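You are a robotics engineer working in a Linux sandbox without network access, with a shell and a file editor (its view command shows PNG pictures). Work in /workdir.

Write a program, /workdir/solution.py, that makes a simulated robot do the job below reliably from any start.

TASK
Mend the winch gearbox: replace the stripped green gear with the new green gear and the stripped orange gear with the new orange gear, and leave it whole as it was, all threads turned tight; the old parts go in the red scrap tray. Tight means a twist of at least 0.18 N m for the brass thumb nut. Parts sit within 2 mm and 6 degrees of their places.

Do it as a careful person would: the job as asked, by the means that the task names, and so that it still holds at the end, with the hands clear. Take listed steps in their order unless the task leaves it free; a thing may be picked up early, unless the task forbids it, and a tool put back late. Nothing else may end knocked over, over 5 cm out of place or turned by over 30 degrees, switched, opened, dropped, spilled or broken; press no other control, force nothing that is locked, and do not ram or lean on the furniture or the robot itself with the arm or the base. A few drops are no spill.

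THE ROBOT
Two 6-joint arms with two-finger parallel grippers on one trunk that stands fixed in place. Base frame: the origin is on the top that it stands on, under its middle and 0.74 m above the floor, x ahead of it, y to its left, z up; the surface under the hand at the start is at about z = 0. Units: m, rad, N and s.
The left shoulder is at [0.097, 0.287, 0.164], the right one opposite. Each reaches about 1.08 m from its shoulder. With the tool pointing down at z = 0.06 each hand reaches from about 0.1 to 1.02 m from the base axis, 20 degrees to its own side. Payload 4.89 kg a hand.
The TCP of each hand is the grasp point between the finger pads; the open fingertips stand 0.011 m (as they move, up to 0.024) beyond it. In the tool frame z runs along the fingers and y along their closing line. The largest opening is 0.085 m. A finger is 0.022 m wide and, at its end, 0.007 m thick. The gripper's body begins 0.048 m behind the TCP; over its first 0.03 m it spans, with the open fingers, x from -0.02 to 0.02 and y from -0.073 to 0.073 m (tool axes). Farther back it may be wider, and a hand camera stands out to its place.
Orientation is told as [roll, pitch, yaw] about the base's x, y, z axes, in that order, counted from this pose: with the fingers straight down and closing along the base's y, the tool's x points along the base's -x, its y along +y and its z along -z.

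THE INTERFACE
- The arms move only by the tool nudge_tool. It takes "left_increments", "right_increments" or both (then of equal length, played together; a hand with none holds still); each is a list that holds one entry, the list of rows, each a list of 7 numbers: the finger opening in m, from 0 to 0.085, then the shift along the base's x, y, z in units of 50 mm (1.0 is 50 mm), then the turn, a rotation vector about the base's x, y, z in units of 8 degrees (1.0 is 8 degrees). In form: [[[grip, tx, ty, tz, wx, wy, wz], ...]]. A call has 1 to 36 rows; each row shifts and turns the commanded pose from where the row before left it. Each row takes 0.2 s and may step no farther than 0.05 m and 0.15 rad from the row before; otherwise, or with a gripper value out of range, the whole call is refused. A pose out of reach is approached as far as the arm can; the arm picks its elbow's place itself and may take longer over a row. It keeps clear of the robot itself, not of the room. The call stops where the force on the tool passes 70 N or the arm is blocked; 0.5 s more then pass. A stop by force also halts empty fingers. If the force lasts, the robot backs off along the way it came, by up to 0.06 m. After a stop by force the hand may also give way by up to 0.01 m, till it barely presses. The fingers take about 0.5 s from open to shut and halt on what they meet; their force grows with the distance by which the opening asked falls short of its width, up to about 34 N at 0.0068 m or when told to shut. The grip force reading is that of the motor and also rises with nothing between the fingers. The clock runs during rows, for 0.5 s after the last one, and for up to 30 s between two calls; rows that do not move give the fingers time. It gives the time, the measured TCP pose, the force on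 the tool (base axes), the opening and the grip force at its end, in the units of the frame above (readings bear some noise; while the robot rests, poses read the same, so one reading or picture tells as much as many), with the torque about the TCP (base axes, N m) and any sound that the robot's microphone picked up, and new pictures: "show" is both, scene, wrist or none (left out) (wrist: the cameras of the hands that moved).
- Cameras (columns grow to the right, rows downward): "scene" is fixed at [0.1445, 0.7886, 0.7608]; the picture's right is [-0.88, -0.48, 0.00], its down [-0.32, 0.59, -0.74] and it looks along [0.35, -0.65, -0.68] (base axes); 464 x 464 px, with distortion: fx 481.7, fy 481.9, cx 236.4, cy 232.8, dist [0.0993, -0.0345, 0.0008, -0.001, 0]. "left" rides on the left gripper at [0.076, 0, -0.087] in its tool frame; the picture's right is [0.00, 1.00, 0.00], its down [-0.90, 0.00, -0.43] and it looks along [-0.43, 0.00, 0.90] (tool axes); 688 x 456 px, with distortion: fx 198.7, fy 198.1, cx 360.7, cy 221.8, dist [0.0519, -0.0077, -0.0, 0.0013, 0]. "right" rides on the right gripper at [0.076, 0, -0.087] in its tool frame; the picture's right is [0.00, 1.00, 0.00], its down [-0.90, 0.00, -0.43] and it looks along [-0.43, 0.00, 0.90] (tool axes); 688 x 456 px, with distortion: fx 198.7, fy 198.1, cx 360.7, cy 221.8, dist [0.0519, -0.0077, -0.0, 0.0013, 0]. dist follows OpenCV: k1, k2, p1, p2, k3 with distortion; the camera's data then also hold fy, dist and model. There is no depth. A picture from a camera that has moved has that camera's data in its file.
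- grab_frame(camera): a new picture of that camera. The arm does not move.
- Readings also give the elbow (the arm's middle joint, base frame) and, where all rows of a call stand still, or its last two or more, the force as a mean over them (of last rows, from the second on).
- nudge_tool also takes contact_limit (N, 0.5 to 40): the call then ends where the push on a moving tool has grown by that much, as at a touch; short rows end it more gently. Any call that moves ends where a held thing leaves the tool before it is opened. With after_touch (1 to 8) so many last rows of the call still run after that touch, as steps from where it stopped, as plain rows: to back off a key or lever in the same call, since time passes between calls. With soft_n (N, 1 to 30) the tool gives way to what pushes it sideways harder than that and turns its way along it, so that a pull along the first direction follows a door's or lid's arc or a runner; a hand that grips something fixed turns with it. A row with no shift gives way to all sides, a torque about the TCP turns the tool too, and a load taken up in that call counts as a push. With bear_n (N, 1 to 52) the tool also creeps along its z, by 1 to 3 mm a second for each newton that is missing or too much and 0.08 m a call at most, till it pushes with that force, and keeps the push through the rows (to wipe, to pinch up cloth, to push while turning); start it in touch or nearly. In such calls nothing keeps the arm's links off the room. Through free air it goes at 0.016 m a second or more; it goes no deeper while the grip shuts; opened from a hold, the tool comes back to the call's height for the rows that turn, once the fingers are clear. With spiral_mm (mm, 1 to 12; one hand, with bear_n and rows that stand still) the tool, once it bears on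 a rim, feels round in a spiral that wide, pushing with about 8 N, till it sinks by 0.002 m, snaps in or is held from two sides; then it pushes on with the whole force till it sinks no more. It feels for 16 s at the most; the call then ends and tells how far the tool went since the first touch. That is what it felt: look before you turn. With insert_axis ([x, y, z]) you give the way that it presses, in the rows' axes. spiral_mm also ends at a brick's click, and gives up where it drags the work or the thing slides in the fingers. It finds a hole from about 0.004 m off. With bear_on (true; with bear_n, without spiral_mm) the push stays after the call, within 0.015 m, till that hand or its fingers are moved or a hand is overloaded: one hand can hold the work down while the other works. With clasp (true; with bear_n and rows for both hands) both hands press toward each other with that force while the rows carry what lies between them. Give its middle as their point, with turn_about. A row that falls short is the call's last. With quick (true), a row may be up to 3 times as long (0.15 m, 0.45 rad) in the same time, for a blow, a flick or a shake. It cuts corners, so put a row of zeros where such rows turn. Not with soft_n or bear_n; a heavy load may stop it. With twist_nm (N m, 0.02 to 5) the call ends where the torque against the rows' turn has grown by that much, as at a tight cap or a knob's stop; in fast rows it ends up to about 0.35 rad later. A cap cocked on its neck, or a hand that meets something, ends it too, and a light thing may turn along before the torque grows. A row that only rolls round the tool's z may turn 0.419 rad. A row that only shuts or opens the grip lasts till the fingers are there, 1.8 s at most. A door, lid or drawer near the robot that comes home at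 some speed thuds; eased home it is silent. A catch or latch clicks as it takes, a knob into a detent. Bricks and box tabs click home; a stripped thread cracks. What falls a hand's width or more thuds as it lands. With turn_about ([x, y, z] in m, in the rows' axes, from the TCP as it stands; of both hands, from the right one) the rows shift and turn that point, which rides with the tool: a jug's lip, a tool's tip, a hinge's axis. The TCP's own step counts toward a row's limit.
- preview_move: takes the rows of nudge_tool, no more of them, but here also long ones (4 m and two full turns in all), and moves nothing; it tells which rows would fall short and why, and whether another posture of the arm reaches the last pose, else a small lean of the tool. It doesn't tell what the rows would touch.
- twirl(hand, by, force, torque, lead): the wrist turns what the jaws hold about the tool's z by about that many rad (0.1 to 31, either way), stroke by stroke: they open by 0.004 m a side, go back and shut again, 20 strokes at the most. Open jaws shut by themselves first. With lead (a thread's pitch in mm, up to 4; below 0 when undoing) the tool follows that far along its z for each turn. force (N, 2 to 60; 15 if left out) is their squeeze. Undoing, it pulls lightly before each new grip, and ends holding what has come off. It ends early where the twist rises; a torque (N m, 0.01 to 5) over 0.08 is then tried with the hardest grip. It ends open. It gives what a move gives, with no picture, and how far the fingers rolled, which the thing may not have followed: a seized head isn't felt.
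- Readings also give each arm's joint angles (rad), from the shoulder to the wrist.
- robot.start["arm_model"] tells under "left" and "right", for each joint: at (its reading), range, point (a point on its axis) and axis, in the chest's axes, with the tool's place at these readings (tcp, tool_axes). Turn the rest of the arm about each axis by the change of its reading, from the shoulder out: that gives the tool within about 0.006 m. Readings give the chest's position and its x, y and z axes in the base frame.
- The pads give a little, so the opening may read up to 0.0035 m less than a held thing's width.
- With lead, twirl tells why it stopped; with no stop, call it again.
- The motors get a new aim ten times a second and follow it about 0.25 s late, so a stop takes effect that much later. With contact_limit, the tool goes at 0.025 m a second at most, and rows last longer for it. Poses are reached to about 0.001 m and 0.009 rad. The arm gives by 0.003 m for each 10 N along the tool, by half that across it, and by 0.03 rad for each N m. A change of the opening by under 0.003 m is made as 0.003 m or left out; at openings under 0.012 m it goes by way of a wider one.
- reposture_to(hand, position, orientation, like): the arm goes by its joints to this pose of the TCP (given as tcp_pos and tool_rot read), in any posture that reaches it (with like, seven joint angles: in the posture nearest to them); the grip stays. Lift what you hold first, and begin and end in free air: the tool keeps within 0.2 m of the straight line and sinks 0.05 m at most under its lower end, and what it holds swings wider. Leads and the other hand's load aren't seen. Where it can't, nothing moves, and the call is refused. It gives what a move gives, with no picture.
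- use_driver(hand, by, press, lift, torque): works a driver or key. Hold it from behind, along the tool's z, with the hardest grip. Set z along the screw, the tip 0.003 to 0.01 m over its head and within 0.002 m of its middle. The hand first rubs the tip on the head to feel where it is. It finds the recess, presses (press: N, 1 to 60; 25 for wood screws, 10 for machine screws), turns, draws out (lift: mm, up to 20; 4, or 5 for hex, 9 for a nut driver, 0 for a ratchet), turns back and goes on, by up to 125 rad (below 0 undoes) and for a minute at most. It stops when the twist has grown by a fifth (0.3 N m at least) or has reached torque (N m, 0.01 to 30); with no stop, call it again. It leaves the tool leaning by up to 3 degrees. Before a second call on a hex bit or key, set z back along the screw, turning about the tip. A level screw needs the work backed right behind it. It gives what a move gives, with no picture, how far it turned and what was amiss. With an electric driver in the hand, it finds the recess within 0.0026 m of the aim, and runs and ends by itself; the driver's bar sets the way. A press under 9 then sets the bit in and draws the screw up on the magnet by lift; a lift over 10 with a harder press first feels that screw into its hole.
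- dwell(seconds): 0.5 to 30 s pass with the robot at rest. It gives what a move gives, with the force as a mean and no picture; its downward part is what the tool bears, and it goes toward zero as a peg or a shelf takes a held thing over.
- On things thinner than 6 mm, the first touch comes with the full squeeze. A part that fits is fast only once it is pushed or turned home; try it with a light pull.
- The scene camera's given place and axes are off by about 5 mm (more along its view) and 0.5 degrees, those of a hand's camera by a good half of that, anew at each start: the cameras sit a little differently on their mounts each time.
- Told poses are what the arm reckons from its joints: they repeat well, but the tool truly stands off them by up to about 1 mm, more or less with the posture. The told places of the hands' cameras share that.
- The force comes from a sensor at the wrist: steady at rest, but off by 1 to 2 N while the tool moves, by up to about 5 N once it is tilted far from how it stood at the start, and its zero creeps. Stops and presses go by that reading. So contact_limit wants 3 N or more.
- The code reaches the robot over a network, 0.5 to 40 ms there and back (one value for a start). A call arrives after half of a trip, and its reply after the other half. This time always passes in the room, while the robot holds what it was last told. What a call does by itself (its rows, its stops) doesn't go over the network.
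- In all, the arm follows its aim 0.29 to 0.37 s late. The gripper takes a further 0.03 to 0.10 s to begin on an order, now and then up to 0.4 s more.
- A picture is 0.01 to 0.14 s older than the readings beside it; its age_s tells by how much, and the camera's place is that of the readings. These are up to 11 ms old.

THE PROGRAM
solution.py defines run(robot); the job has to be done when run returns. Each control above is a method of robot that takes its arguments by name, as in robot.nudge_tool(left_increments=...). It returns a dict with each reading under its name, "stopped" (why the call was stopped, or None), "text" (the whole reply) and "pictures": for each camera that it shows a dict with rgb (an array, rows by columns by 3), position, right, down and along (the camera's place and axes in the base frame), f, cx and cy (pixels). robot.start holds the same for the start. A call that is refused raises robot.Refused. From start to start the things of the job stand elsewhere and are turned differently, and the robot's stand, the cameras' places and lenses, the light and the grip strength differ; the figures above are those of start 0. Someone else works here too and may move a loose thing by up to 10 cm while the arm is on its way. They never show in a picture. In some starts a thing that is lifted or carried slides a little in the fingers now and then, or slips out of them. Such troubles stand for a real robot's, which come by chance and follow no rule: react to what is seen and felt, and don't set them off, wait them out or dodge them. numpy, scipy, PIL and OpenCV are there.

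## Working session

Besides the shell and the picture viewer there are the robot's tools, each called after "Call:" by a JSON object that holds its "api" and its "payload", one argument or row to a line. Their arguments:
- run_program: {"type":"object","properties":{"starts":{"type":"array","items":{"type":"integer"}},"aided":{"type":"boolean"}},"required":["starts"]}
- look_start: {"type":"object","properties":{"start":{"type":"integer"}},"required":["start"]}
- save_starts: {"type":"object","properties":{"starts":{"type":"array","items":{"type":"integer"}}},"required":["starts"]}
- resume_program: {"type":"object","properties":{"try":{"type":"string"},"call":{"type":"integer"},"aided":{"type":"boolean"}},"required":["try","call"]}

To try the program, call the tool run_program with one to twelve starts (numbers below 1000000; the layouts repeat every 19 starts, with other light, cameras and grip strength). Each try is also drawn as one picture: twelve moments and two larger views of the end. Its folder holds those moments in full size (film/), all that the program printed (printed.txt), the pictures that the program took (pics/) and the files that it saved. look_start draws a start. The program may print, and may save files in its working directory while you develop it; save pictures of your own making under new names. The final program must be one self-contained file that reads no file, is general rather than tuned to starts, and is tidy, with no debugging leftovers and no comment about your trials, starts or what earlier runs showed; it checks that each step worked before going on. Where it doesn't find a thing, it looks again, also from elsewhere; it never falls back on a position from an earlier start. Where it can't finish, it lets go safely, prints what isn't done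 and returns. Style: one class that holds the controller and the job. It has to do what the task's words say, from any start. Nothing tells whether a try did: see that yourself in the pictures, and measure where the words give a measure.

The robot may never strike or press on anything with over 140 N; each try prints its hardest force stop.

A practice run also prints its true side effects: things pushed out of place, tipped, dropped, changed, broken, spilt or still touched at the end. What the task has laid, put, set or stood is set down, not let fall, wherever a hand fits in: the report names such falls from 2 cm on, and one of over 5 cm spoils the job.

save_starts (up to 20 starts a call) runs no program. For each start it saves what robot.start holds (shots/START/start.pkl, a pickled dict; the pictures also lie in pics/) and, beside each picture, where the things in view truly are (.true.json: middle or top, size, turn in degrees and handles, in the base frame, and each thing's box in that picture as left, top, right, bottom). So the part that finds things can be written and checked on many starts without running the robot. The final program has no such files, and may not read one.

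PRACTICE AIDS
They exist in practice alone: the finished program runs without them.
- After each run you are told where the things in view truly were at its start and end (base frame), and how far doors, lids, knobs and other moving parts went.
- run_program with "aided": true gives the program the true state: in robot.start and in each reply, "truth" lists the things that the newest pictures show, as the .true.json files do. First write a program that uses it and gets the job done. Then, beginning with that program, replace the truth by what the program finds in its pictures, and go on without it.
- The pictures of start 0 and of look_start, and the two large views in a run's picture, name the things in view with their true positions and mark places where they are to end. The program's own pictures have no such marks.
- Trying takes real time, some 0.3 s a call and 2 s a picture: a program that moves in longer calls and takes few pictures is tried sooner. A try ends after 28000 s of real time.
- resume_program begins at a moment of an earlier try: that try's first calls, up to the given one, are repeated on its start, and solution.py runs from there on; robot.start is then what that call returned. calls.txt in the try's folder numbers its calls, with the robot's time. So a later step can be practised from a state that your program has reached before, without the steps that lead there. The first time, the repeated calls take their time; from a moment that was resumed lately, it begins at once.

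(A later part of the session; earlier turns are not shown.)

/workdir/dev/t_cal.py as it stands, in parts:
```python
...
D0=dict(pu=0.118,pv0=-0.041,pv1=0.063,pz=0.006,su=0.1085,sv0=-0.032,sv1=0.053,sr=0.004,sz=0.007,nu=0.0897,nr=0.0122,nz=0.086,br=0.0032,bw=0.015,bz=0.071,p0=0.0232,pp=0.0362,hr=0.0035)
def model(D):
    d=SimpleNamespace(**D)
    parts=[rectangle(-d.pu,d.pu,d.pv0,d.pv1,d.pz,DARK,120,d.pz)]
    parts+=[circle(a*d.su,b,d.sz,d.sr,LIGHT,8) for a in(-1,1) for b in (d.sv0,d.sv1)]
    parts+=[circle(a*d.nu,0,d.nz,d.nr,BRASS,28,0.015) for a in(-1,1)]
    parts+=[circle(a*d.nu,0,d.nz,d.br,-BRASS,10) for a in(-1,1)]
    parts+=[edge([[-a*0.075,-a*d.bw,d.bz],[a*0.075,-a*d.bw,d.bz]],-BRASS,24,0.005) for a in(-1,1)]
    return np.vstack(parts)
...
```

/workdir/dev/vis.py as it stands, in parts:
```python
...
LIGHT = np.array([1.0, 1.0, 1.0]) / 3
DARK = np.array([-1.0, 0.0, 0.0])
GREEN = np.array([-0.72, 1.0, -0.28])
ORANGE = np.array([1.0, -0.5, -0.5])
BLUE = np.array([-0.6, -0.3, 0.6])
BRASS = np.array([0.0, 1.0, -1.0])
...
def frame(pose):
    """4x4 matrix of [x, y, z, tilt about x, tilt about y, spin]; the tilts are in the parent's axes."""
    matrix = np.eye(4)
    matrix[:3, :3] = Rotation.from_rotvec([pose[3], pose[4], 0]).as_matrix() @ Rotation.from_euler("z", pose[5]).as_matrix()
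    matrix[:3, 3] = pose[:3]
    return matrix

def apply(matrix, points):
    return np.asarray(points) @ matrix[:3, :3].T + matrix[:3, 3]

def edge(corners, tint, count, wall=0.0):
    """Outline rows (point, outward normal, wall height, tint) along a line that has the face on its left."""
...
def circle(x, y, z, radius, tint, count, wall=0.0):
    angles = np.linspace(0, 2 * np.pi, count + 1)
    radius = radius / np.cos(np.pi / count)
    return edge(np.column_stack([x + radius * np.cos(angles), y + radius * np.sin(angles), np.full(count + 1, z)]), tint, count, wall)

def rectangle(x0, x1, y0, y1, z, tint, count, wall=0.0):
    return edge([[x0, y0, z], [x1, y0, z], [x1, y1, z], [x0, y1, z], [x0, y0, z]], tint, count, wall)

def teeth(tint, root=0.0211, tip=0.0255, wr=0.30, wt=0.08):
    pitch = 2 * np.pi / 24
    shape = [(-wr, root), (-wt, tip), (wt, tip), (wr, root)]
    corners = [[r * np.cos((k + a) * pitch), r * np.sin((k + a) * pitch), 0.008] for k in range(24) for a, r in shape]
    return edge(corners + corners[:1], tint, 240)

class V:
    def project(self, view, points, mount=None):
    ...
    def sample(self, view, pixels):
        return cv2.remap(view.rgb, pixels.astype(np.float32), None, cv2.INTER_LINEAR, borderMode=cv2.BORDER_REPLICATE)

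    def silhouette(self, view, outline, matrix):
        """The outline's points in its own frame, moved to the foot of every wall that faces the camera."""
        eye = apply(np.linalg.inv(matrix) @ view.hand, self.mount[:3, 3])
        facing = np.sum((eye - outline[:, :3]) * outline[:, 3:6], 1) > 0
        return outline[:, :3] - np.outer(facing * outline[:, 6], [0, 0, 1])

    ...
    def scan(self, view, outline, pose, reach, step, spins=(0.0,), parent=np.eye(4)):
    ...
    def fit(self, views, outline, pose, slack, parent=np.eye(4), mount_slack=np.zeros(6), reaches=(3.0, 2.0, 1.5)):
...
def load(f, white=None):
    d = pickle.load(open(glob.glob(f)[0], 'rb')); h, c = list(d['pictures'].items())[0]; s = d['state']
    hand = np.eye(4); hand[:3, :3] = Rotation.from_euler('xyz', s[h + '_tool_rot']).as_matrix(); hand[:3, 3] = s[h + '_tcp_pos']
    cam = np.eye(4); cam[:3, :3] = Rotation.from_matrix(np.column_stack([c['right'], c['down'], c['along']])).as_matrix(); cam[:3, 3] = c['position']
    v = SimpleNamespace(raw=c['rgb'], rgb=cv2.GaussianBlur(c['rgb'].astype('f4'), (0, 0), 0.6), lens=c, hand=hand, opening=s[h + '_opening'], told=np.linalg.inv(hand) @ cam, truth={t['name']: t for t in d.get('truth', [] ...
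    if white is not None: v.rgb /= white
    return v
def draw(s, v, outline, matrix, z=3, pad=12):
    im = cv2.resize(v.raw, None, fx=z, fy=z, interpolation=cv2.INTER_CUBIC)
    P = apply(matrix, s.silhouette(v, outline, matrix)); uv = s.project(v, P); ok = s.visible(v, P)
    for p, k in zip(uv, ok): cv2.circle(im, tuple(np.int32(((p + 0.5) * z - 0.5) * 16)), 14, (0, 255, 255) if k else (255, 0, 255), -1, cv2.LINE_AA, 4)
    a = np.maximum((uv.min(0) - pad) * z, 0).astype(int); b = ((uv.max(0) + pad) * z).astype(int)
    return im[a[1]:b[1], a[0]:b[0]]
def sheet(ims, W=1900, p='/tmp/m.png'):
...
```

```bash
cd /workdir; cat > dev/t_parts.py <<'E'
import sys,time; sys.path.insert(0,'dev')
from vis import *
from t_cal import model,D0
np.set_printoptions(precision=2,suppress=True,linewidth=200)
D=dict(D0); D.update(pu=0.1172,pv0=-0.0398,pv1=0.0637,pz=0.008,su=0.1074,sv0=-0.03,sv1=0.054,sz=0.0094,nu=0.0894,nr=0.0118,br=0.0026,bz=0.0707)
M=model(D)
s=V(); v=load('runs/002_start0/f001*'); s.mount=v.told
g=np.stack(np.meshgrid(np.arange(0.1,0.45,0.005),np.arange(-0.4,0.4,0.005),[0.]),-1)[:,:,0]
white=np.median(s.sample(v,s.project(v,g)).reshape(-1,3),0)
L=lambda f:load('runs/'+f+'*',white)
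vs=[L('002_start0/f00%d'%k) for k in range(1,8)]
p,q=s.fit(vs,M,np.array([0.33,0.0846,0,0,0,np.pi/2]),[.01,.01,0,0,0,.05],mount_slack=[.004]*3+[.005]*3,reaches=(10,7,5,3,2,1.5))
box=frame(p)
U=[1e3,1e3,1e3,57.3,57.3,57.3]
def gear(tint,top,hub): return np.vstack([teeth(tint),circle(0,0,top,0.0034,-tint,12)])
G={'g':gear(GREEN,.034,.0065),'o':gear(ORANGE,.025,.0065),'b':gear(BLUE,.016,.0145)}
NUT=np.vstack([circle(0,0,0.015,0.0118,BRASS,36,0.015),circle(0,0,0.015,0.003,-LIGHT,16)])
BAR=np.vstack([rectangle(-.1033,.1033,-.015,.015,0.0047,-BRASS,90,0.0047)]+[circle(u,0,0.0047,0.0034,BRASS-LIGHT,10) for u in(-.0893,-.0493,-.0131,.0231,.0893)]+[rectangle(.0335,.0635,-.006,.006,0.02,DARK,16,0.015)])
if __name__=='__main__':
    print(p*U,q,s.mount[:3,3]*1e3)
    ims=[]
    for f in ('007_start0/f010','007_start0/f011','007_start0/f012','007_start0/f013'):
        v=L(f); print(f,*[ (s.fit([v],circle(0,0,0,0.0055,BRASS+LIGHT,24),np.array([u,0,z,0,0,0]),[.002,.002,0,0,0,0],parent=box)[0][:2]*1e3) for u,z in((.0231,.031),(-.0131,.04),(-.0493,.049))])
    sp=np.radians(np.arange(0,15,2.5))
    for f,k,c in [('014','g',(0.217,0.138)),('015','g',(0.217,0.138)),('010','g',(0.217,0.138)),('020','o',(0.426,0.102)),('021','o',(0.426,0.102)),('010','o',(0.426,0.102)),('026','b',None),('027','b',None)]:
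        v=L('007_start0/f'+f); c=v.hand[:2,3] if c is None else c
        sc,p0=s.scan(v,G[k][::2],[*c,0,0,0,0],0.006,0.001,sp); p,q=s.fit([v],G[k],p0,[.003,.003,0,0,0,.05],reaches=(2,1.5,1.5)); print('table',f,k,'%.2f'%sc,p*U,'%.2f'%q,'in hand',apply(np.linalg.inv(v.hand),p[:3])*1e3)
        ims.append(draw(s,v,G[k],frame(p),4,6))
    for f,k,z in [('015','g',.0425),('016','g',.0425),('017','g',.0425),('018','g',.0425),('021','o',.0415),('022','o',.0415),('023','o',.0415),('024','o',.0415),('027','b',.0325),('028','b',.0325),('029','b',.0325),('030','b',.0325),('001','b',.0325),('002','b',.0325),('005','o',.0415),('008','g',.0425)]:
        v=L('007_start0/f'+f)
        sc,p0=s.scan(v,G[k][::2],[0,0,-z,0,0,0],(0.006,0.001),0.001,sp,parent=v.hand); p,q=s.fit([v],G[k],p0,[.003,.003,0,0,0,.05],parent=v.hand,reaches=(2,1.5,1.5))
        p2,q2=s.fit([v],G[k],p,[.003,.003,.003,0,0.1,.05],parent=v.hand,reaches=(2,1.5,1.5)); print('hand',f,k,'%.2f'%sc,p*U,'%.2f'%q,'free',p2*U,'%.2f'%q2,' vs box',apply(np.linalg.inv(box)@v.hand,p[:3])*1e3)
        if f in('016','022','028','005'): ims.append(draw(s,v,G[k],v.hand@frame(p2),4,6))
    for f in ('009_start0/f007','009_start0/f008','009_start0/f009','009_start0/f016','009_start0/f017','009_start0/f018','006_start0/f005','006_start0/f010'):
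        v=L(f); sc,p0=s.scan(v,NUT,[0,0,-.0265,0,0,0],(0.006,0.001),0.001,parent=v.hand); p,q=s.fit([v],NUT,p0,[.003,.003,0,0,0,0],parent=v.hand,reaches=(2,1.5,1.5))
        p2,q2=s.fit([v],NUT,p,[.003,.003,.003,0,0.1,0],parent=v.hand,reaches=(2,1.5,1.5)); print('nut',f,'%.2f'%sc,p*U,'%.2f'%q,'free',p2*U,'%.2f'%q2,' vs box',apply(np.linalg.inv(box)@v.hand,p[:3])*1e3)
        ims.append(draw(s,v,NUT,v.hand@frame(p2),5,6))
    for f in ('006_start0/f013','006_start0/f014','006_start0/f015','009_start0/f001','009_start0/f002','009_start0/f003','009_start0/f004','009_start0/f005'):
        v=L(f); sc,p0=s.scan(v,BAR,[-.0485,0,-.0315,0,0,0],(0.006,0.001),0.001,parent=v.hand); p,q=s.fit([v],BAR,p0,[.003,.003,0,0,0,.02],parent=v.hand,reaches=(3,2,1.5))
        p2,q2=s.fit([v],BAR,p,[.003,.003,.003,0,0.1,.02],parent=v.hand,reaches=(3,2,1.5)); print('bar',f,'%.2f'%sc,p*U,'%.2f'%q,'free',p2*U,'%.2f'%q2,' vs box',apply(np.linalg.inv(box)@v.hand,p2[:3])*1e3)
        if f[-1] in '23': ims.append(draw(s,v,BAR,v.hand@frame(p2),2,6))
    sheet(ims)
E
python dev/t_parts.py
```

```text
[329.34  84.38   0.     0.     0.    90.06] 0.639751552795031 [-76.97  -1.04  87.9 ]
007_start0/f010 [22.98 -0.3 ] [-12.95  -0.15] [-48.77  -0.03]
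007_start0/f011 [23.73  1.26] [-12.31   1.29] [-48.06   1.13]
007_start0/f012 [23.73  2.71] [-11.94   2.28] [-47.82   2.6 ]
007_start0/f013 [23.63  0.73] [-12.58   0.85] [-48.3    0.97]
table 014 g 0.81 [216.47 136.6    0.     0.     0.     3.41] 0.85 in hand [ -0.77   1.53 -72.7 ]
table 015 g 0.66 [217.57 136.27   0.     0.     0.     5.4 ] 0.66 in hand [ -0.9   0.1 -42.9]
table 010 g 0.78 [217.09 136.66   0.     0.     0.     3.33] 0.79 in hand [ -12.1   113.25 -109.57]
table 020 o 0.84 [425.53 101.42   0.     0.     0.     4.4 ] 0.80 in hand [  0.16   1.78 -70.39]
table 021 o 0.77 [426.99 101.13   0.     0.     0.     5.18] 0.81 in hand [ -0.29   0.13 -41.2 ]
table 010 o 0.82 [424.99 101.64   0.     0.     0.     4.36] 0.77 in hand [ -47.16  -94.64 -110.47]
table 026 b 0.98 [ 200.18 -100.78    0.      0.      0.      7.31] 0.85 in hand [ -0.07   0.34 -62.  ]
table 027 b 0.95 [ 200.57 -100.99    0.      0.      0.      7.42] 0.81 in hand [ -0.33   0.06 -32.1 ]
hand 015 g 0.68 [ -1.15   0.01 -42.5    0.     0.     4.97] 0.68 free [ -1.95  -0.04 -40.84   0.    -0.15   4.9 ] 0.71  vs box [ 51.74 111.63   0.4 ]
hand 016 g 0.62 [ -1.13  -0.03 -42.5    0.     0.     4.88] 0.69 free [ -2.05  -0.05 -40.53   0.    -0.43   5.  ] 0.70  vs box [21.27 -0.88 76.2 ]
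hand 017 g 0.63 [ -1.08  -0.08 -42.5    0.     0.     5.06] 0.75 free [ -1.73  -0.06 -40.92   0.    -0.65   5.17] 0.73  vs box [21.36 -0.93 73.1 ]
hand 018 g 0.58 [ -0.98   0.07 -42.5    0.     0.     5.56] 0.64 free [ -1.11  -0.01 -41.13   0.    -2.11   5.48] 0.66  vs box [22.78 -0.58 52.5 ]
hand 021 o 0.77 [ -0.16   0.09 -41.5    0.     0.     5.33] 0.76 free [ -1.09   0.05 -39.92   0.     0.51   5.32] 0.79  vs box [ 16.79 -97.71  -0.3 ]
hand 022 o 0.70 [ -0.12   0.09 -41.5    0.     0.     5.39] 0.64 free [ -1.14   0.07 -39.55   0.    -0.09   5.41] 0.69  vs box [-13.39  -1.18  75.  ]
hand 023 o 0.72 [ -0.15   0.11 -41.5    0.     0.     5.48] 0.65 free [ -0.98   0.07 -39.72   0.    -0.36   5.4 ] 0.67  vs box [-13.41  -0.46  71.7 ]
hand 024 o 0.55 [ -0.11   0.08 -41.5    0.     0.     5.49] 0.58 free [ -1.33   0.07 -39.42   0.     0.41   5.6 ] 0.62  vs box [-12.98  -0.98  44.  ]
hand 027 b 0.95 [ -0.19  -0.02 -32.5    0.     0.     7.02] 0.75 free [ -2.15   0.01 -29.49   0.     0.34   7.19] 0.86  vs box [-185.11  128.86   -0.4 ]
hand 028 b 0.84 [ -0.17   0.05 -32.5    0.     0.     6.89] 0.62 free [ -2.6    0.01 -28.7    0.     0.11   7.16] 0.71  vs box [-49.71  -0.4   74.9 ]
hand 029 b 0.88 [ -0.34  -0.2  -32.5    0.     0.     6.63] 0.59 free [ -1.79   0.06 -29.12   0.    -1.83   7.26] 0.75  vs box [-49.88  -0.84  55.4 ]
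hand 030 b 0.63 [ -0.31  -0.17 -32.5    0.     0.     3.67] 0.41 free [ -2.59  -0.07 -28.61   0.    -0.14   3.81] 0.66  vs box [-49.66  -1.03  48.3 ]
hand 001 b 0.79 [ -1.71  -0.01 -32.5    0.     0.     7.26] 0.68 free [ -3.04   0.02 -30.46   0.     0.5    7.4 ] 0.74  vs box [-50.35  -0.29  49.79]
hand 002 b 0.90 [ -1.62   0.08 -32.5    0.     0.     7.38] 0.78 free [ -2.96   0.03 -30.44   0.     0.17   7.45] 0.76  vs box [-50.47  -0.1   98.89]
hand 005 o 0.58 [ -0.66   0.02 -41.5    0.     0.     7.34] 0.42 free [ -2.58  -0.03 -38.91   0.     0.91   7.45] 0.42  vs box [-13.78  -0.3   90.1 ]
hand 008 g 0.38 [ -0.5    0.07 -42.5    0.     0.     7.19] 0.49 free [ -1.03   0.04 -40.87   0.    -1.02   7.12] 0.50  vs box [22.7  -0.63 81.4 ]
nut 009_start0/f007 0.90 [  0.23  -0.01 -26.5    0.     0.     0.  ] 0.62 free [  2.43   0.17 -27.01   0.    -9.5    0.  ] 0.65  vs box [-34.67 128.62   0.3 ]
nut 009_start0/f008 0.97 [ -0.06   0.16 -26.5    0.     0.     0.  ] 0.52 free [  3.32   0.19 -28.63   0.    -8.57   0.  ] 0.71  vs box [89.72 -0.6  89.2 ]
nut 009_start0/f009 0.98 [ -0.07   0.16 -26.5    0.     0.     0.  ] 0.56 free [  1.76   0.25 -27.07   0.    -7.21   0.  ] 0.65  vs box [89.41 -0.4  82.7 ]
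nut 009_start0/f016 0.88 [ -0.75  -0.09 -26.5    0.     0.     0.  ] 0.67 free [  0.28  -0.12 -26.57   0.    -5.47   0.  ] 0.83  vs box [-105.52  129.64    0.4 ]
nut 009_start0/f017 1.00 [ -0.89  -0.18 -26.5    0.     0.     0.  ] 0.60 free [ -1.02  -0.09 -25.61   0.    -3.68   0.  ] 0.75  vs box [-90.36  -0.75  90.1 ]
nut 009_start0/f018 0.96 [ -1.04  -0.03 -26.5    0.     0.     0.  ] 0.69 free [ -0.95  -0.03 -25.98   0.    -3.26   0.  ] 0.77  vs box [-89.94  -0.68  77.5 ]
nut 006_start0/f005 0.98 [ -1.14   0.01 -26.5    0.     0.     0.  ] 0.62 free [ -0.39   0.01 -26.48   0.    -4.22   0.  ] 0.71  vs box [89.18 -0.9  87.3 ]
nut 006_start0/f010 1.00 [ -1.05   0.01 -26.5    0.     0.     0.  ] 0.65 free [ -1.25   0.   -25.77   0.    -2.74   0.  ] 0.73  vs box [-90.16  -1.67  87.4 ]
bar 006_start0/f013 0.82 [-47.66   0.08 -31.5    0.     0.    -0.32] 0.65 free [-47.34   0.13 -32.79   0.     0.26  -0.25] 0.67  vs box [ 0.41 -0.87 64.8 ]
bar 006_start0/f014 0.91 [-47.55   0.18 -31.5    0.     0.    -0.15] 0.71 free [-47.36   0.14 -32.78   0.    -0.08  -0.09] 0.81  vs box [ 1.06 -0.62 84.52]
bar 006_start0/f015 0.82 [-47.47   0.12 -31.5    0.     0.    -0.05] 0.69 free [-47.24   0.14 -32.77   0.    -0.06  -0.07] 0.75  vs box [  0.98  -0.72 106.73]
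bar 009_start0/f001 0.97 [-47.5    0.26 -31.5    0.     0.    -0.21] 0.78 free [-47.36   0.27 -32.68   0.    -0.48  -0.23] 0.86  vs box [-172.08  -81.21   -1.04]
bar 009_start0/f002 0.93 [-47.4    0.21 -31.5    0.     0.    -0.11] 0.55 free [-46.91   0.33 -33.01   0.    -0.59  -0.21] 0.71  vs box [-171.79  -80.61  107.22]
bar 009_start0/f003 0.89 [-47.52   0.24 -31.5    0.     0.    -0.14] 0.76 free [-47.34   0.21 -32.57   0.    -0.34  -0.13] 0.81  vs box [ 1.35 -1.19 88.96]
bar 009_start0/f004 0.90 [-47.52   0.23 -31.5    0.     0.    -0.13] 0.76 free [-47.58   0.19 -32.47   0.    -0.46  -0.09] 0.77  vs box [ 1.11 -0.76 83.17]
bar 009_start0/f005 0.84 [-47.69   0.11 -31.5    0.     0.    -0.25] 0.60 free [-47.35   0.11 -32.72   0.    -0.7   -0.09] 0.67  vs box [ 0.54 -0.78 65.01]
```

View /tmp/m.png

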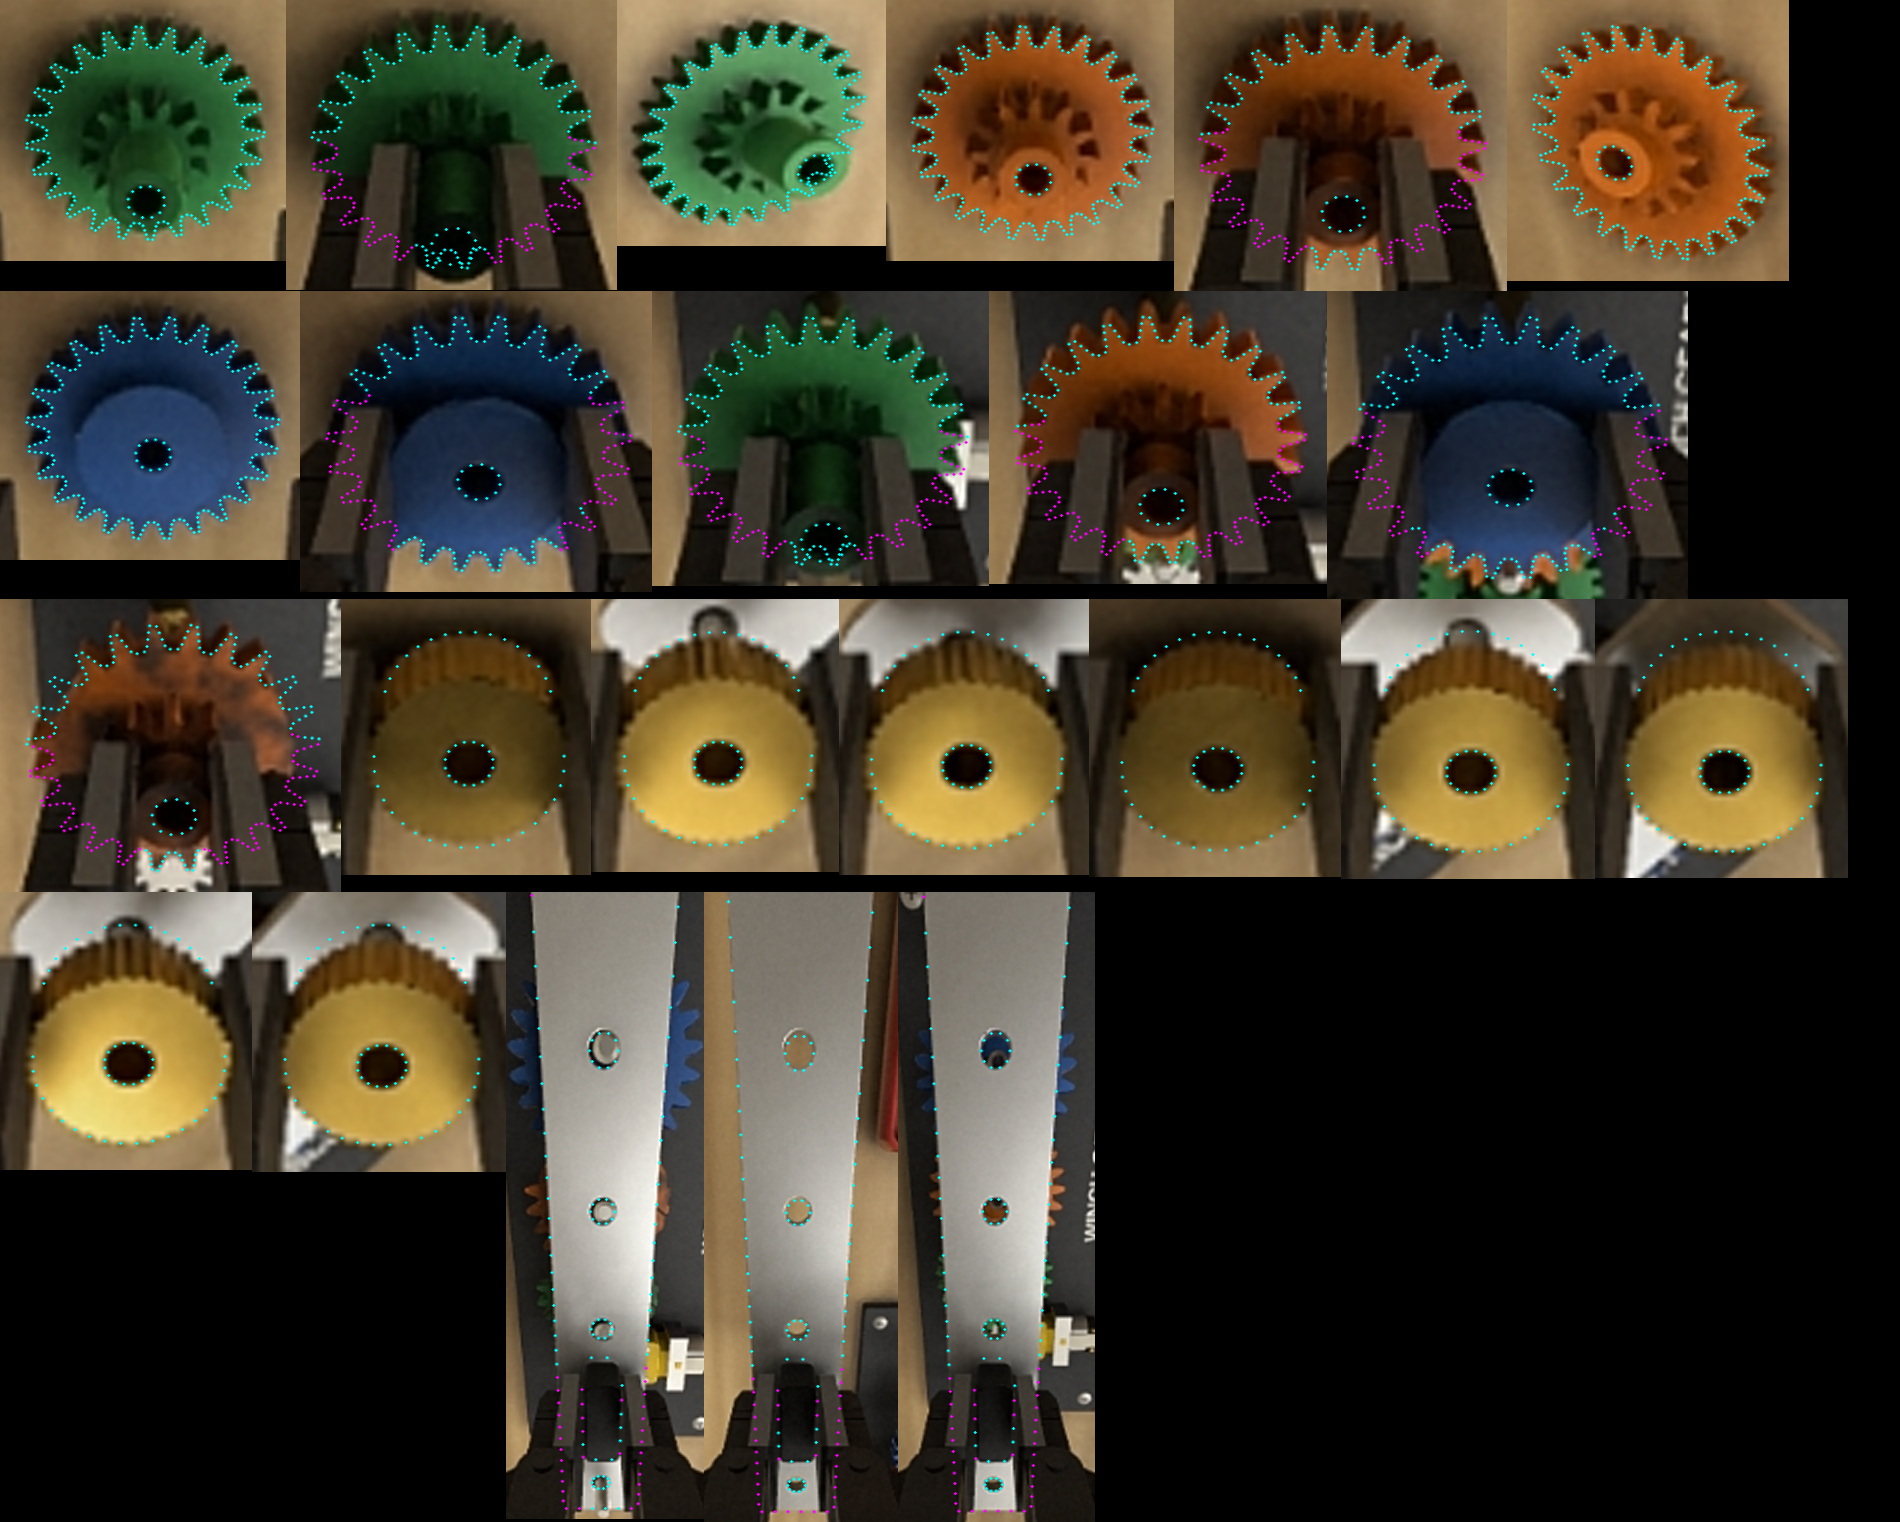

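```bash
cd /workdir; cat > /tmp/c.py <<'E'
import sys,time; sys.path.insert(0,'dev')
from t_parts import *
def refit(make,D,cases,slack,scale):
    keys=list(D); free=np.array(slack)>0; nf=free.sum()
    for it in range(4):
        F=[]
        for c in cases:
            M=make(D,c); c.p,c.q=c.s.fit([c.v],M,c.p,slack,parent=c.parent,reaches=(2,1.5)); F.append((c.s.found[0],c.s.silhouette(c.v,M,c.parent@frame(c.p))[:,2]<M[:,2]))
        def res(x):
            d={k:D[k]+x[i]*scale.get(k,1e-3) for i,k in enumerate(keys)}; out=[]
            for j,(c,((loc,n,px,keep),dz)) in enumerate(zip(cases,F)):
                M=make(d,c); y=np.zeros(6); y[free]=x[len(keys)+nf*j:][:nf]*1e-3
                P=M[:,:3]-np.outer(dz*M[:,6],[0,0,1]); out.append(np.sum((c.s.project(c.v,apply(c.parent@frame(c.p+y),P[keep]))-px)*n,1))
            return np.concatenate(out+[x*0.05])
        x=least_squares(res,np.zeros(len(keys)+nf*len(cases)),loss='cauchy',f_scale=0.5,max_nfev=6).x
        D={k:D[k]+x[i]*scale.get(k,1e-3) for i,k in enumerate(keys)}
    print({k:round(float(v)*1e3,2) for k,v in D.items()},np.median(np.abs(res(x*0))),[round(float(c.q),2) for c in cases]); return D
C=SimpleNamespace; sp=np.radians(np.arange(0,15,2.5)); TT={'g':(GREEN,.034),'o':(ORANGE,.025),'b':(BLUE,.016)}
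cases=[]
for f,k,c in [('014','g',(0.217,0.138)),('015','g',(0.217,0.138)),('020','o',(0.426,0.102)),('021','o',(0.426,0.102)),('026','b',None),('027','b',None)]:
    v=L('007_start0/f'+f); c=v.hand[:2,3] if c is None else c
    cases.append(C(s=s,v=v,k=k,parent=np.eye(4),p=s.scan(v,G[k][::2],[*c,0,0,0,0],0.006,0.001,sp)[1]))
for f in sorted(glob.glob('runs/012_*/f00[89]*')):
    t=V(); t.mount,_,w=pickle.load(open(f.rsplit('/',1)[0]+'/cal2.pk','rb')); v=load(f,w); k='g' if 'green' in f else 'o'
    cases.append(C(s=t,v=v,k=k,parent=np.eye(4),p=t.scan(v,G[k][::2],[*v.hand[:2,3],0,0,0,0],0.006,0.001,sp)[1]))
def teeth2(tint,d):
    pitch = 2 * np.pi / 24
    shape = [(-d['wr'], d['root']), (-d['wt'], d['tip']), (d['wt'], d['tip']), (d['wr'], d['root'])]
    corners = np.array([[r * np.cos((k + a) * pitch), r * np.sin((k + a) * pitch), d.get('z',0.008)] for k in range(24) for a, r in shape]); corners=np.r_[corners,corners[:1]]
    return np.vstack([edge(corners[i:i+2],tint,(3,1,3,1)[i%4]) for i in range(96)])
mk=lambda d,c:np.vstack([teeth2(TT[c.k][0],d),circle(0,0,TT[c.k][1]+d['dz'],d['b'],-TT[c.k][0],12)])
for sel in ('g','o','b','gob'):
    Dg=refit(mk,dict(root=.0211,tip=.0255,wr=.3,wt=.08,b=.0034,dz=0),[c for c in cases if c.k in sel],[.003,.003,0,0,0,.05],dict(wr=.05,wt=.05))
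for c in cases: print(c.k,c.p*U,c.s.fit([c.v],mk(Dg,c),c.p,[.003,.003,.003,0,0,.05])[0]*U)
cases=[C(s=s,v=(v:=L(f)),parent=v.hand,p=np.array([0,0,-.0265,0,0,0])) for f in ('009_start0/f007','009_start0/f008','009_start0/f009','009_start0/f016','009_start0/f017','009_start0/f018','006_start0/f005','006_start0/f010')]
mk=lambda d,c:np.vstack([circle(0,0,0.015,d['r'],BRASS,36,d['w']),circle(0,0,0.015,d['b'],-LIGHT,16)])
Dn=refit(mk,dict(r=.0118,w=.011,b=.003),cases,[.003,.003,0,0,0,0],{})
for c in cases: print(c.p*U,c.s.fit([c.v],mk(Dn,c),c.p,[.003,.003,.003,0,.1,0],parent=c.parent)[0]*U)
cases=[C(s=s,v=(v:=L(f)),parent=v.hand,p=np.array([-.0475,0,-.0315,0,0,0])) for f in ('006_start0/f014','006_start0/f015','009_start0/f001','009_start0/f002','009_start0/f003','009_start0/f004')]
mk=lambda d,c:np.vstack([edge([[-a*.09,-a*d['w'],d['z']],[a*.09,-a*d['w'],d['z']]],-BRASS,40,d['z']) for a in(1,-1)]+[edge([[a*d['l'],-a*.01,d['z']],[a*d['l'],a*.01,d['z']]],-BRASS,6,d['z']) for a in(1,-1)]+[circle(u,0,d['z'],d['h'],BRASS-LIGHT,10) for u in(-.0893,-.0493,-.0131,.0231,.0893)]+[rectangle(d['h0'],d['h1'],-.006,.006,0.02,DARK,30,0.02-d['z'])])
Db=refit(mk,dict(w=.015,z=.004,l=.1033,h=.0034,h0=.0335,h1=.0635),cases,[.003,.003,0,0,0.01,0.01],{})
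for c in cases: print(c.p*U,c.s.fit([c.v],mk(Db,c),c.p,[.003,.003,.003,0,.1,0.02],parent=c.parent)[0]*U)
E
python /tmp/c.py
```

```text
{'root': 21.39, 'tip': 25.3, 'wr': 335.67, 'wt': 143.77, 'b': 3.19, 'dz': -0.59} 0.1783641686431477 [0.93, 0.78, 0.88, 0.92, 0.84, 0.88, 0.89, 0.86]
{'root': 21.42, 'tip': 25.22, 'wr': 321.6, 'wt': 158.56, 'b': 3.33, 'dz': -0.42} 0.13942163746767436 [0.92, 0.83, 0.9, 0.9, 0.94]
{'root': 21.29, 'tip': 25.4, 'wr': 354.64, 'wt': 112.28, 'b': 3.46, 'dz': 0.05} 0.1236595039109038 [0.94, 0.97]
{'root': 21.39, 'tip': 25.31, 'wr': 334.0, 'wt': 142.27, 'b': 3.28, 'dz': -0.43} 0.16761585729316197 [0.92, 0.79, 0.91, 0.82, 0.94, 0.94, 0.9, 0.89, 0.92, 0.9, 0.83, 0.88, 0.9, 0.92, 0.83]
g [216.48 136.75   0.     0.     0.     3.44] [216.44 137.19  -0.9    0.     0.     3.47]
g [217.66 136.55   0.     0.     0.     5.35] [217.64 136.49   0.12   0.     0.     5.37]
o [425.55 101.47   0.     0.     0.     4.59] [425.56 101.56  -0.16   0.     0.     4.56]
o [427.04 101.32   0.     0.     0.     5.21] [427.06 101.69  -0.65   0.     0.     5.18]
b [ 200.24 -100.7     0.      0.      0.      7.4 ] [ 200.23 -100.66   -0.07    0.      0.      7.41]
b [ 200.58 -100.9     0.      0.      0.      7.53] [ 200.57 -100.82   -0.11    0.      0.      7.53]
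g [116.03  67.93   0.     0.     0.     0.62] [116.03  68.03   0.24   0.     0.     0.63]
o [369.34 349.76   0.     0.     0.     8.92] [369.11 349.75   0.46   0.     0.     8.92]
g [115.4   46.81   0.     0.     0.     6.39] [115.4   46.79  -0.05   0.     0.     6.38]
o [382.84 285.86   0.     0.     0.    10.01] [382.7  285.88   0.28   0.     0.    10.01]
g [306.91 200.64   0.     0.     0.    10.78] [306.83 200.62   0.18   0.     0.    10.73]
g [124.07  27.02   0.     0.     0.     4.17] [124.07  27.1    0.24   0.     0.     4.2 ]
g [135.62 -64.96   0.     0.     0.    -0.87] [135.62 -64.92   0.07   0.     0.    -0.86]
o [ 377.03 -144.91    0.      0.      0.      7.91] [ 377.02 -144.93   -0.03    0.      0.      7.86]
g [379.64 209.77   0.     0.     0.     7.76] [379.63 209.77   0.05   0.     0.     7.77]
{'r': 12.22, 'w': 10.12, 'b': 3.22} 0.16638686165727457 [0.88, 0.92, 0.9, 0.98, 0.88, 0.96, 0.9, 0.96]
[ -0.56   0.18 -26.5    0.     0.     0.  ] [ -1.42   0.13 -25.08   0.    -1.     0.  ]
[ -0.54   0.1  -26.5    0.     0.     0.  ] [ -0.52   0.1  -26.29   0.    -0.94   0.  ]
[ -0.59   0.1  -26.5    0.     0.     0.  ] [ -0.85   0.11 -26.02   0.    -0.59   0.  ]
[ -1.22  -0.07 -26.5    0.     0.     0.  ] [ -1.25  -0.06 -26.26   0.    -0.84   0.  ]
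[ -1.22  -0.11 -26.5    0.     0.     0.  ] [ -0.75  -0.07 -27.03   0.    -0.52   0.  ]
[ -1.4    0.02 -26.5    0.     0.     0.  ] [ -0.89   0.02 -27.33   0.     0.44   0.  ]
[ -1.46   0.05 -26.5    0.     0.     0.  ] [ -1.34   0.04 -26.85   0.     0.65   0.  ]
[ -1.32   0.06 -26.5    0.     0.     0.  ] [ -0.58   0.03 -27.58   0.     0.23   0.  ]
{'w': 14.9, 'z': 3.9, 'l': 103.27, 'h': 3.64, 'h0': 32.47, 'h1': 63.11} 0.1393020361749797 [0.88, 0.85, 0.9, 0.78, 0.89, 0.92]
[-47.45   0.15 -31.5    0.     0.2   -0.07] [-47.46   0.16 -31.49   0.     0.21  -0.07]
[-47.42   0.14 -31.5    0.     0.22  -0.08] [-47.44   0.14 -31.47   0.     0.23  -0.08]
[-47.42   0.25 -31.5    0.    -0.16  -0.24] [-47.42   0.25 -31.53   0.    -0.2   -0.25]
[-47.36   0.32 -31.5    0.    -0.1   -0.2 ] [-47.3    0.34 -31.96   0.    -0.37  -0.23]
[-47.42   0.23 -31.5    0.    -0.14  -0.08] [-47.42   0.22 -31.42   0.    -0.09  -0.09]
[-47.44   0.22 -31.5    0.    -0.13  -0.06] [-47.45   0.22 -31.47   0.    -0.12  -0.06]
```

```bash
cd /workdir; df -h . | tail -1; ls runs/012_start23/pics | head -8; du -sh runs/012_start23; head -c 1500 runs/012_start23/calls.txt; grep -h "STOP" runs/00[5-9]*/printed.txt | sed 's/.*STOP://' | sort | uniq -c; grep -h ">>" runs/00[5-9]*/printed.txt | sed 's/[0-9.-]\+/N/g' | cut -c1-220 | sort | uniq -c | sort -rn | head -20
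```

```text
/dev/vda        252G  1.8G   80G   3% /
000_left.json
000_left.png
000_right.json
000_right.png
000_scene.json
000_scene.png
012_left.json
012_left.png
16M	runs/012_start23
1 1.2 s nudge_tool
2 2.0 s nudge_tool
3 4.2 s nudge_tool
4 5.8 s nudge_tool
5 7.5 s nudge_tool
6 9.1 s nudge_tool
7 10.7 s nudge_tool
8 12.8 s nudge_tool
9 13.6 s nudge_tool
10 13.6 s grab_frame
11 15.1 s nudge_tool
12 15.8 s nudge_tool
13 15.8 s grab_frame
14 17.2 s nudge_tool
15 18.1 s nudge_tool
16 18.1 s grab_frame
17 21.1 s nudge_tool
18 21.9 s nudge_tool
19 21.9 s grab_frame
20 24.9 s nudge_tool
21 27.9 s nudge_tool
22 28.6 s nudge_tool
23 28.6 s grab_frame
24 30.2 s nudge_tool
25 31.0 s nudge_tool
26 31.0 s grab_frame
27 32.6 s nudge_tool
28 33.4 s nudge_tool
29 33.4 s grab_frame
30 36.4 s nudge_tool
31 38.0 s nudge_tool
32 41.0 s nudge_tool
33 41.7 s nudge_tool
34 41.8 s grab_frame
35 44.8 s nudge_tool
36 47.1 s nudge_tool
37 48.1 s nudge_tool
38 48.9 s nudge_tool
39 48.9 s grab_frame
40 50.1 s nudge_tool
      1 stopped in row 1 (right hand): the force on the tool passed its limit at 70 N (the readings are from after the
      2 stopped in row 1 (right hand): the held thing left the tool; the commanded pose is now the measured one
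      1 stopped in row 10 (right hand): the force on the tool changed by as much as was asked; the commanded pose now 
      2 stopped in row 12 (right hand): the force on the tool changed by as much as was asked; the commanded pose now 
      1 stopped in row 13 (right hand): the force on the tool changed by as much as was asked; the commanded pose now 
      1 stopped in row 14 (right hand): the torque grew by the amount asked; the commanded pose is now the measured on
      1 stopped in row 16 (right hand): the torque grew by the amount asked; the commanded pose is now the measured on
      5 stopped in row 3 (right hand): the force on the tool changed by as much as was asked; the commanded pose now l
      2 stopped in row 4 (right hand): the force on the tool changed by as much as was asked; the commanded pose now l
      3 stopped in row 5 (right hand): the force on the tool changed by as much as was asked; the commanded pose now l
      1 stopped in row 6 (right hand): the force on the tool changed by as much as was asked; the commanded pose now l
      5 stopped in row 7 (right hand): the force on the tool changed by as much as was asked; the commanded pose now l
      2 stopped in row 8 (right hand): the force on the tool changed by as much as was asked; the commanded pose now l
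      1 stopped in row 9 (right hand): the force on the tool changed by as much as was asked; the commanded pose now l
      1 the twist at the wrist rose to the torque asked for
      1      >> strokes : N
      1      >> stops so far : N, the hardest at N N
      1      >> fingers rolled : N
```

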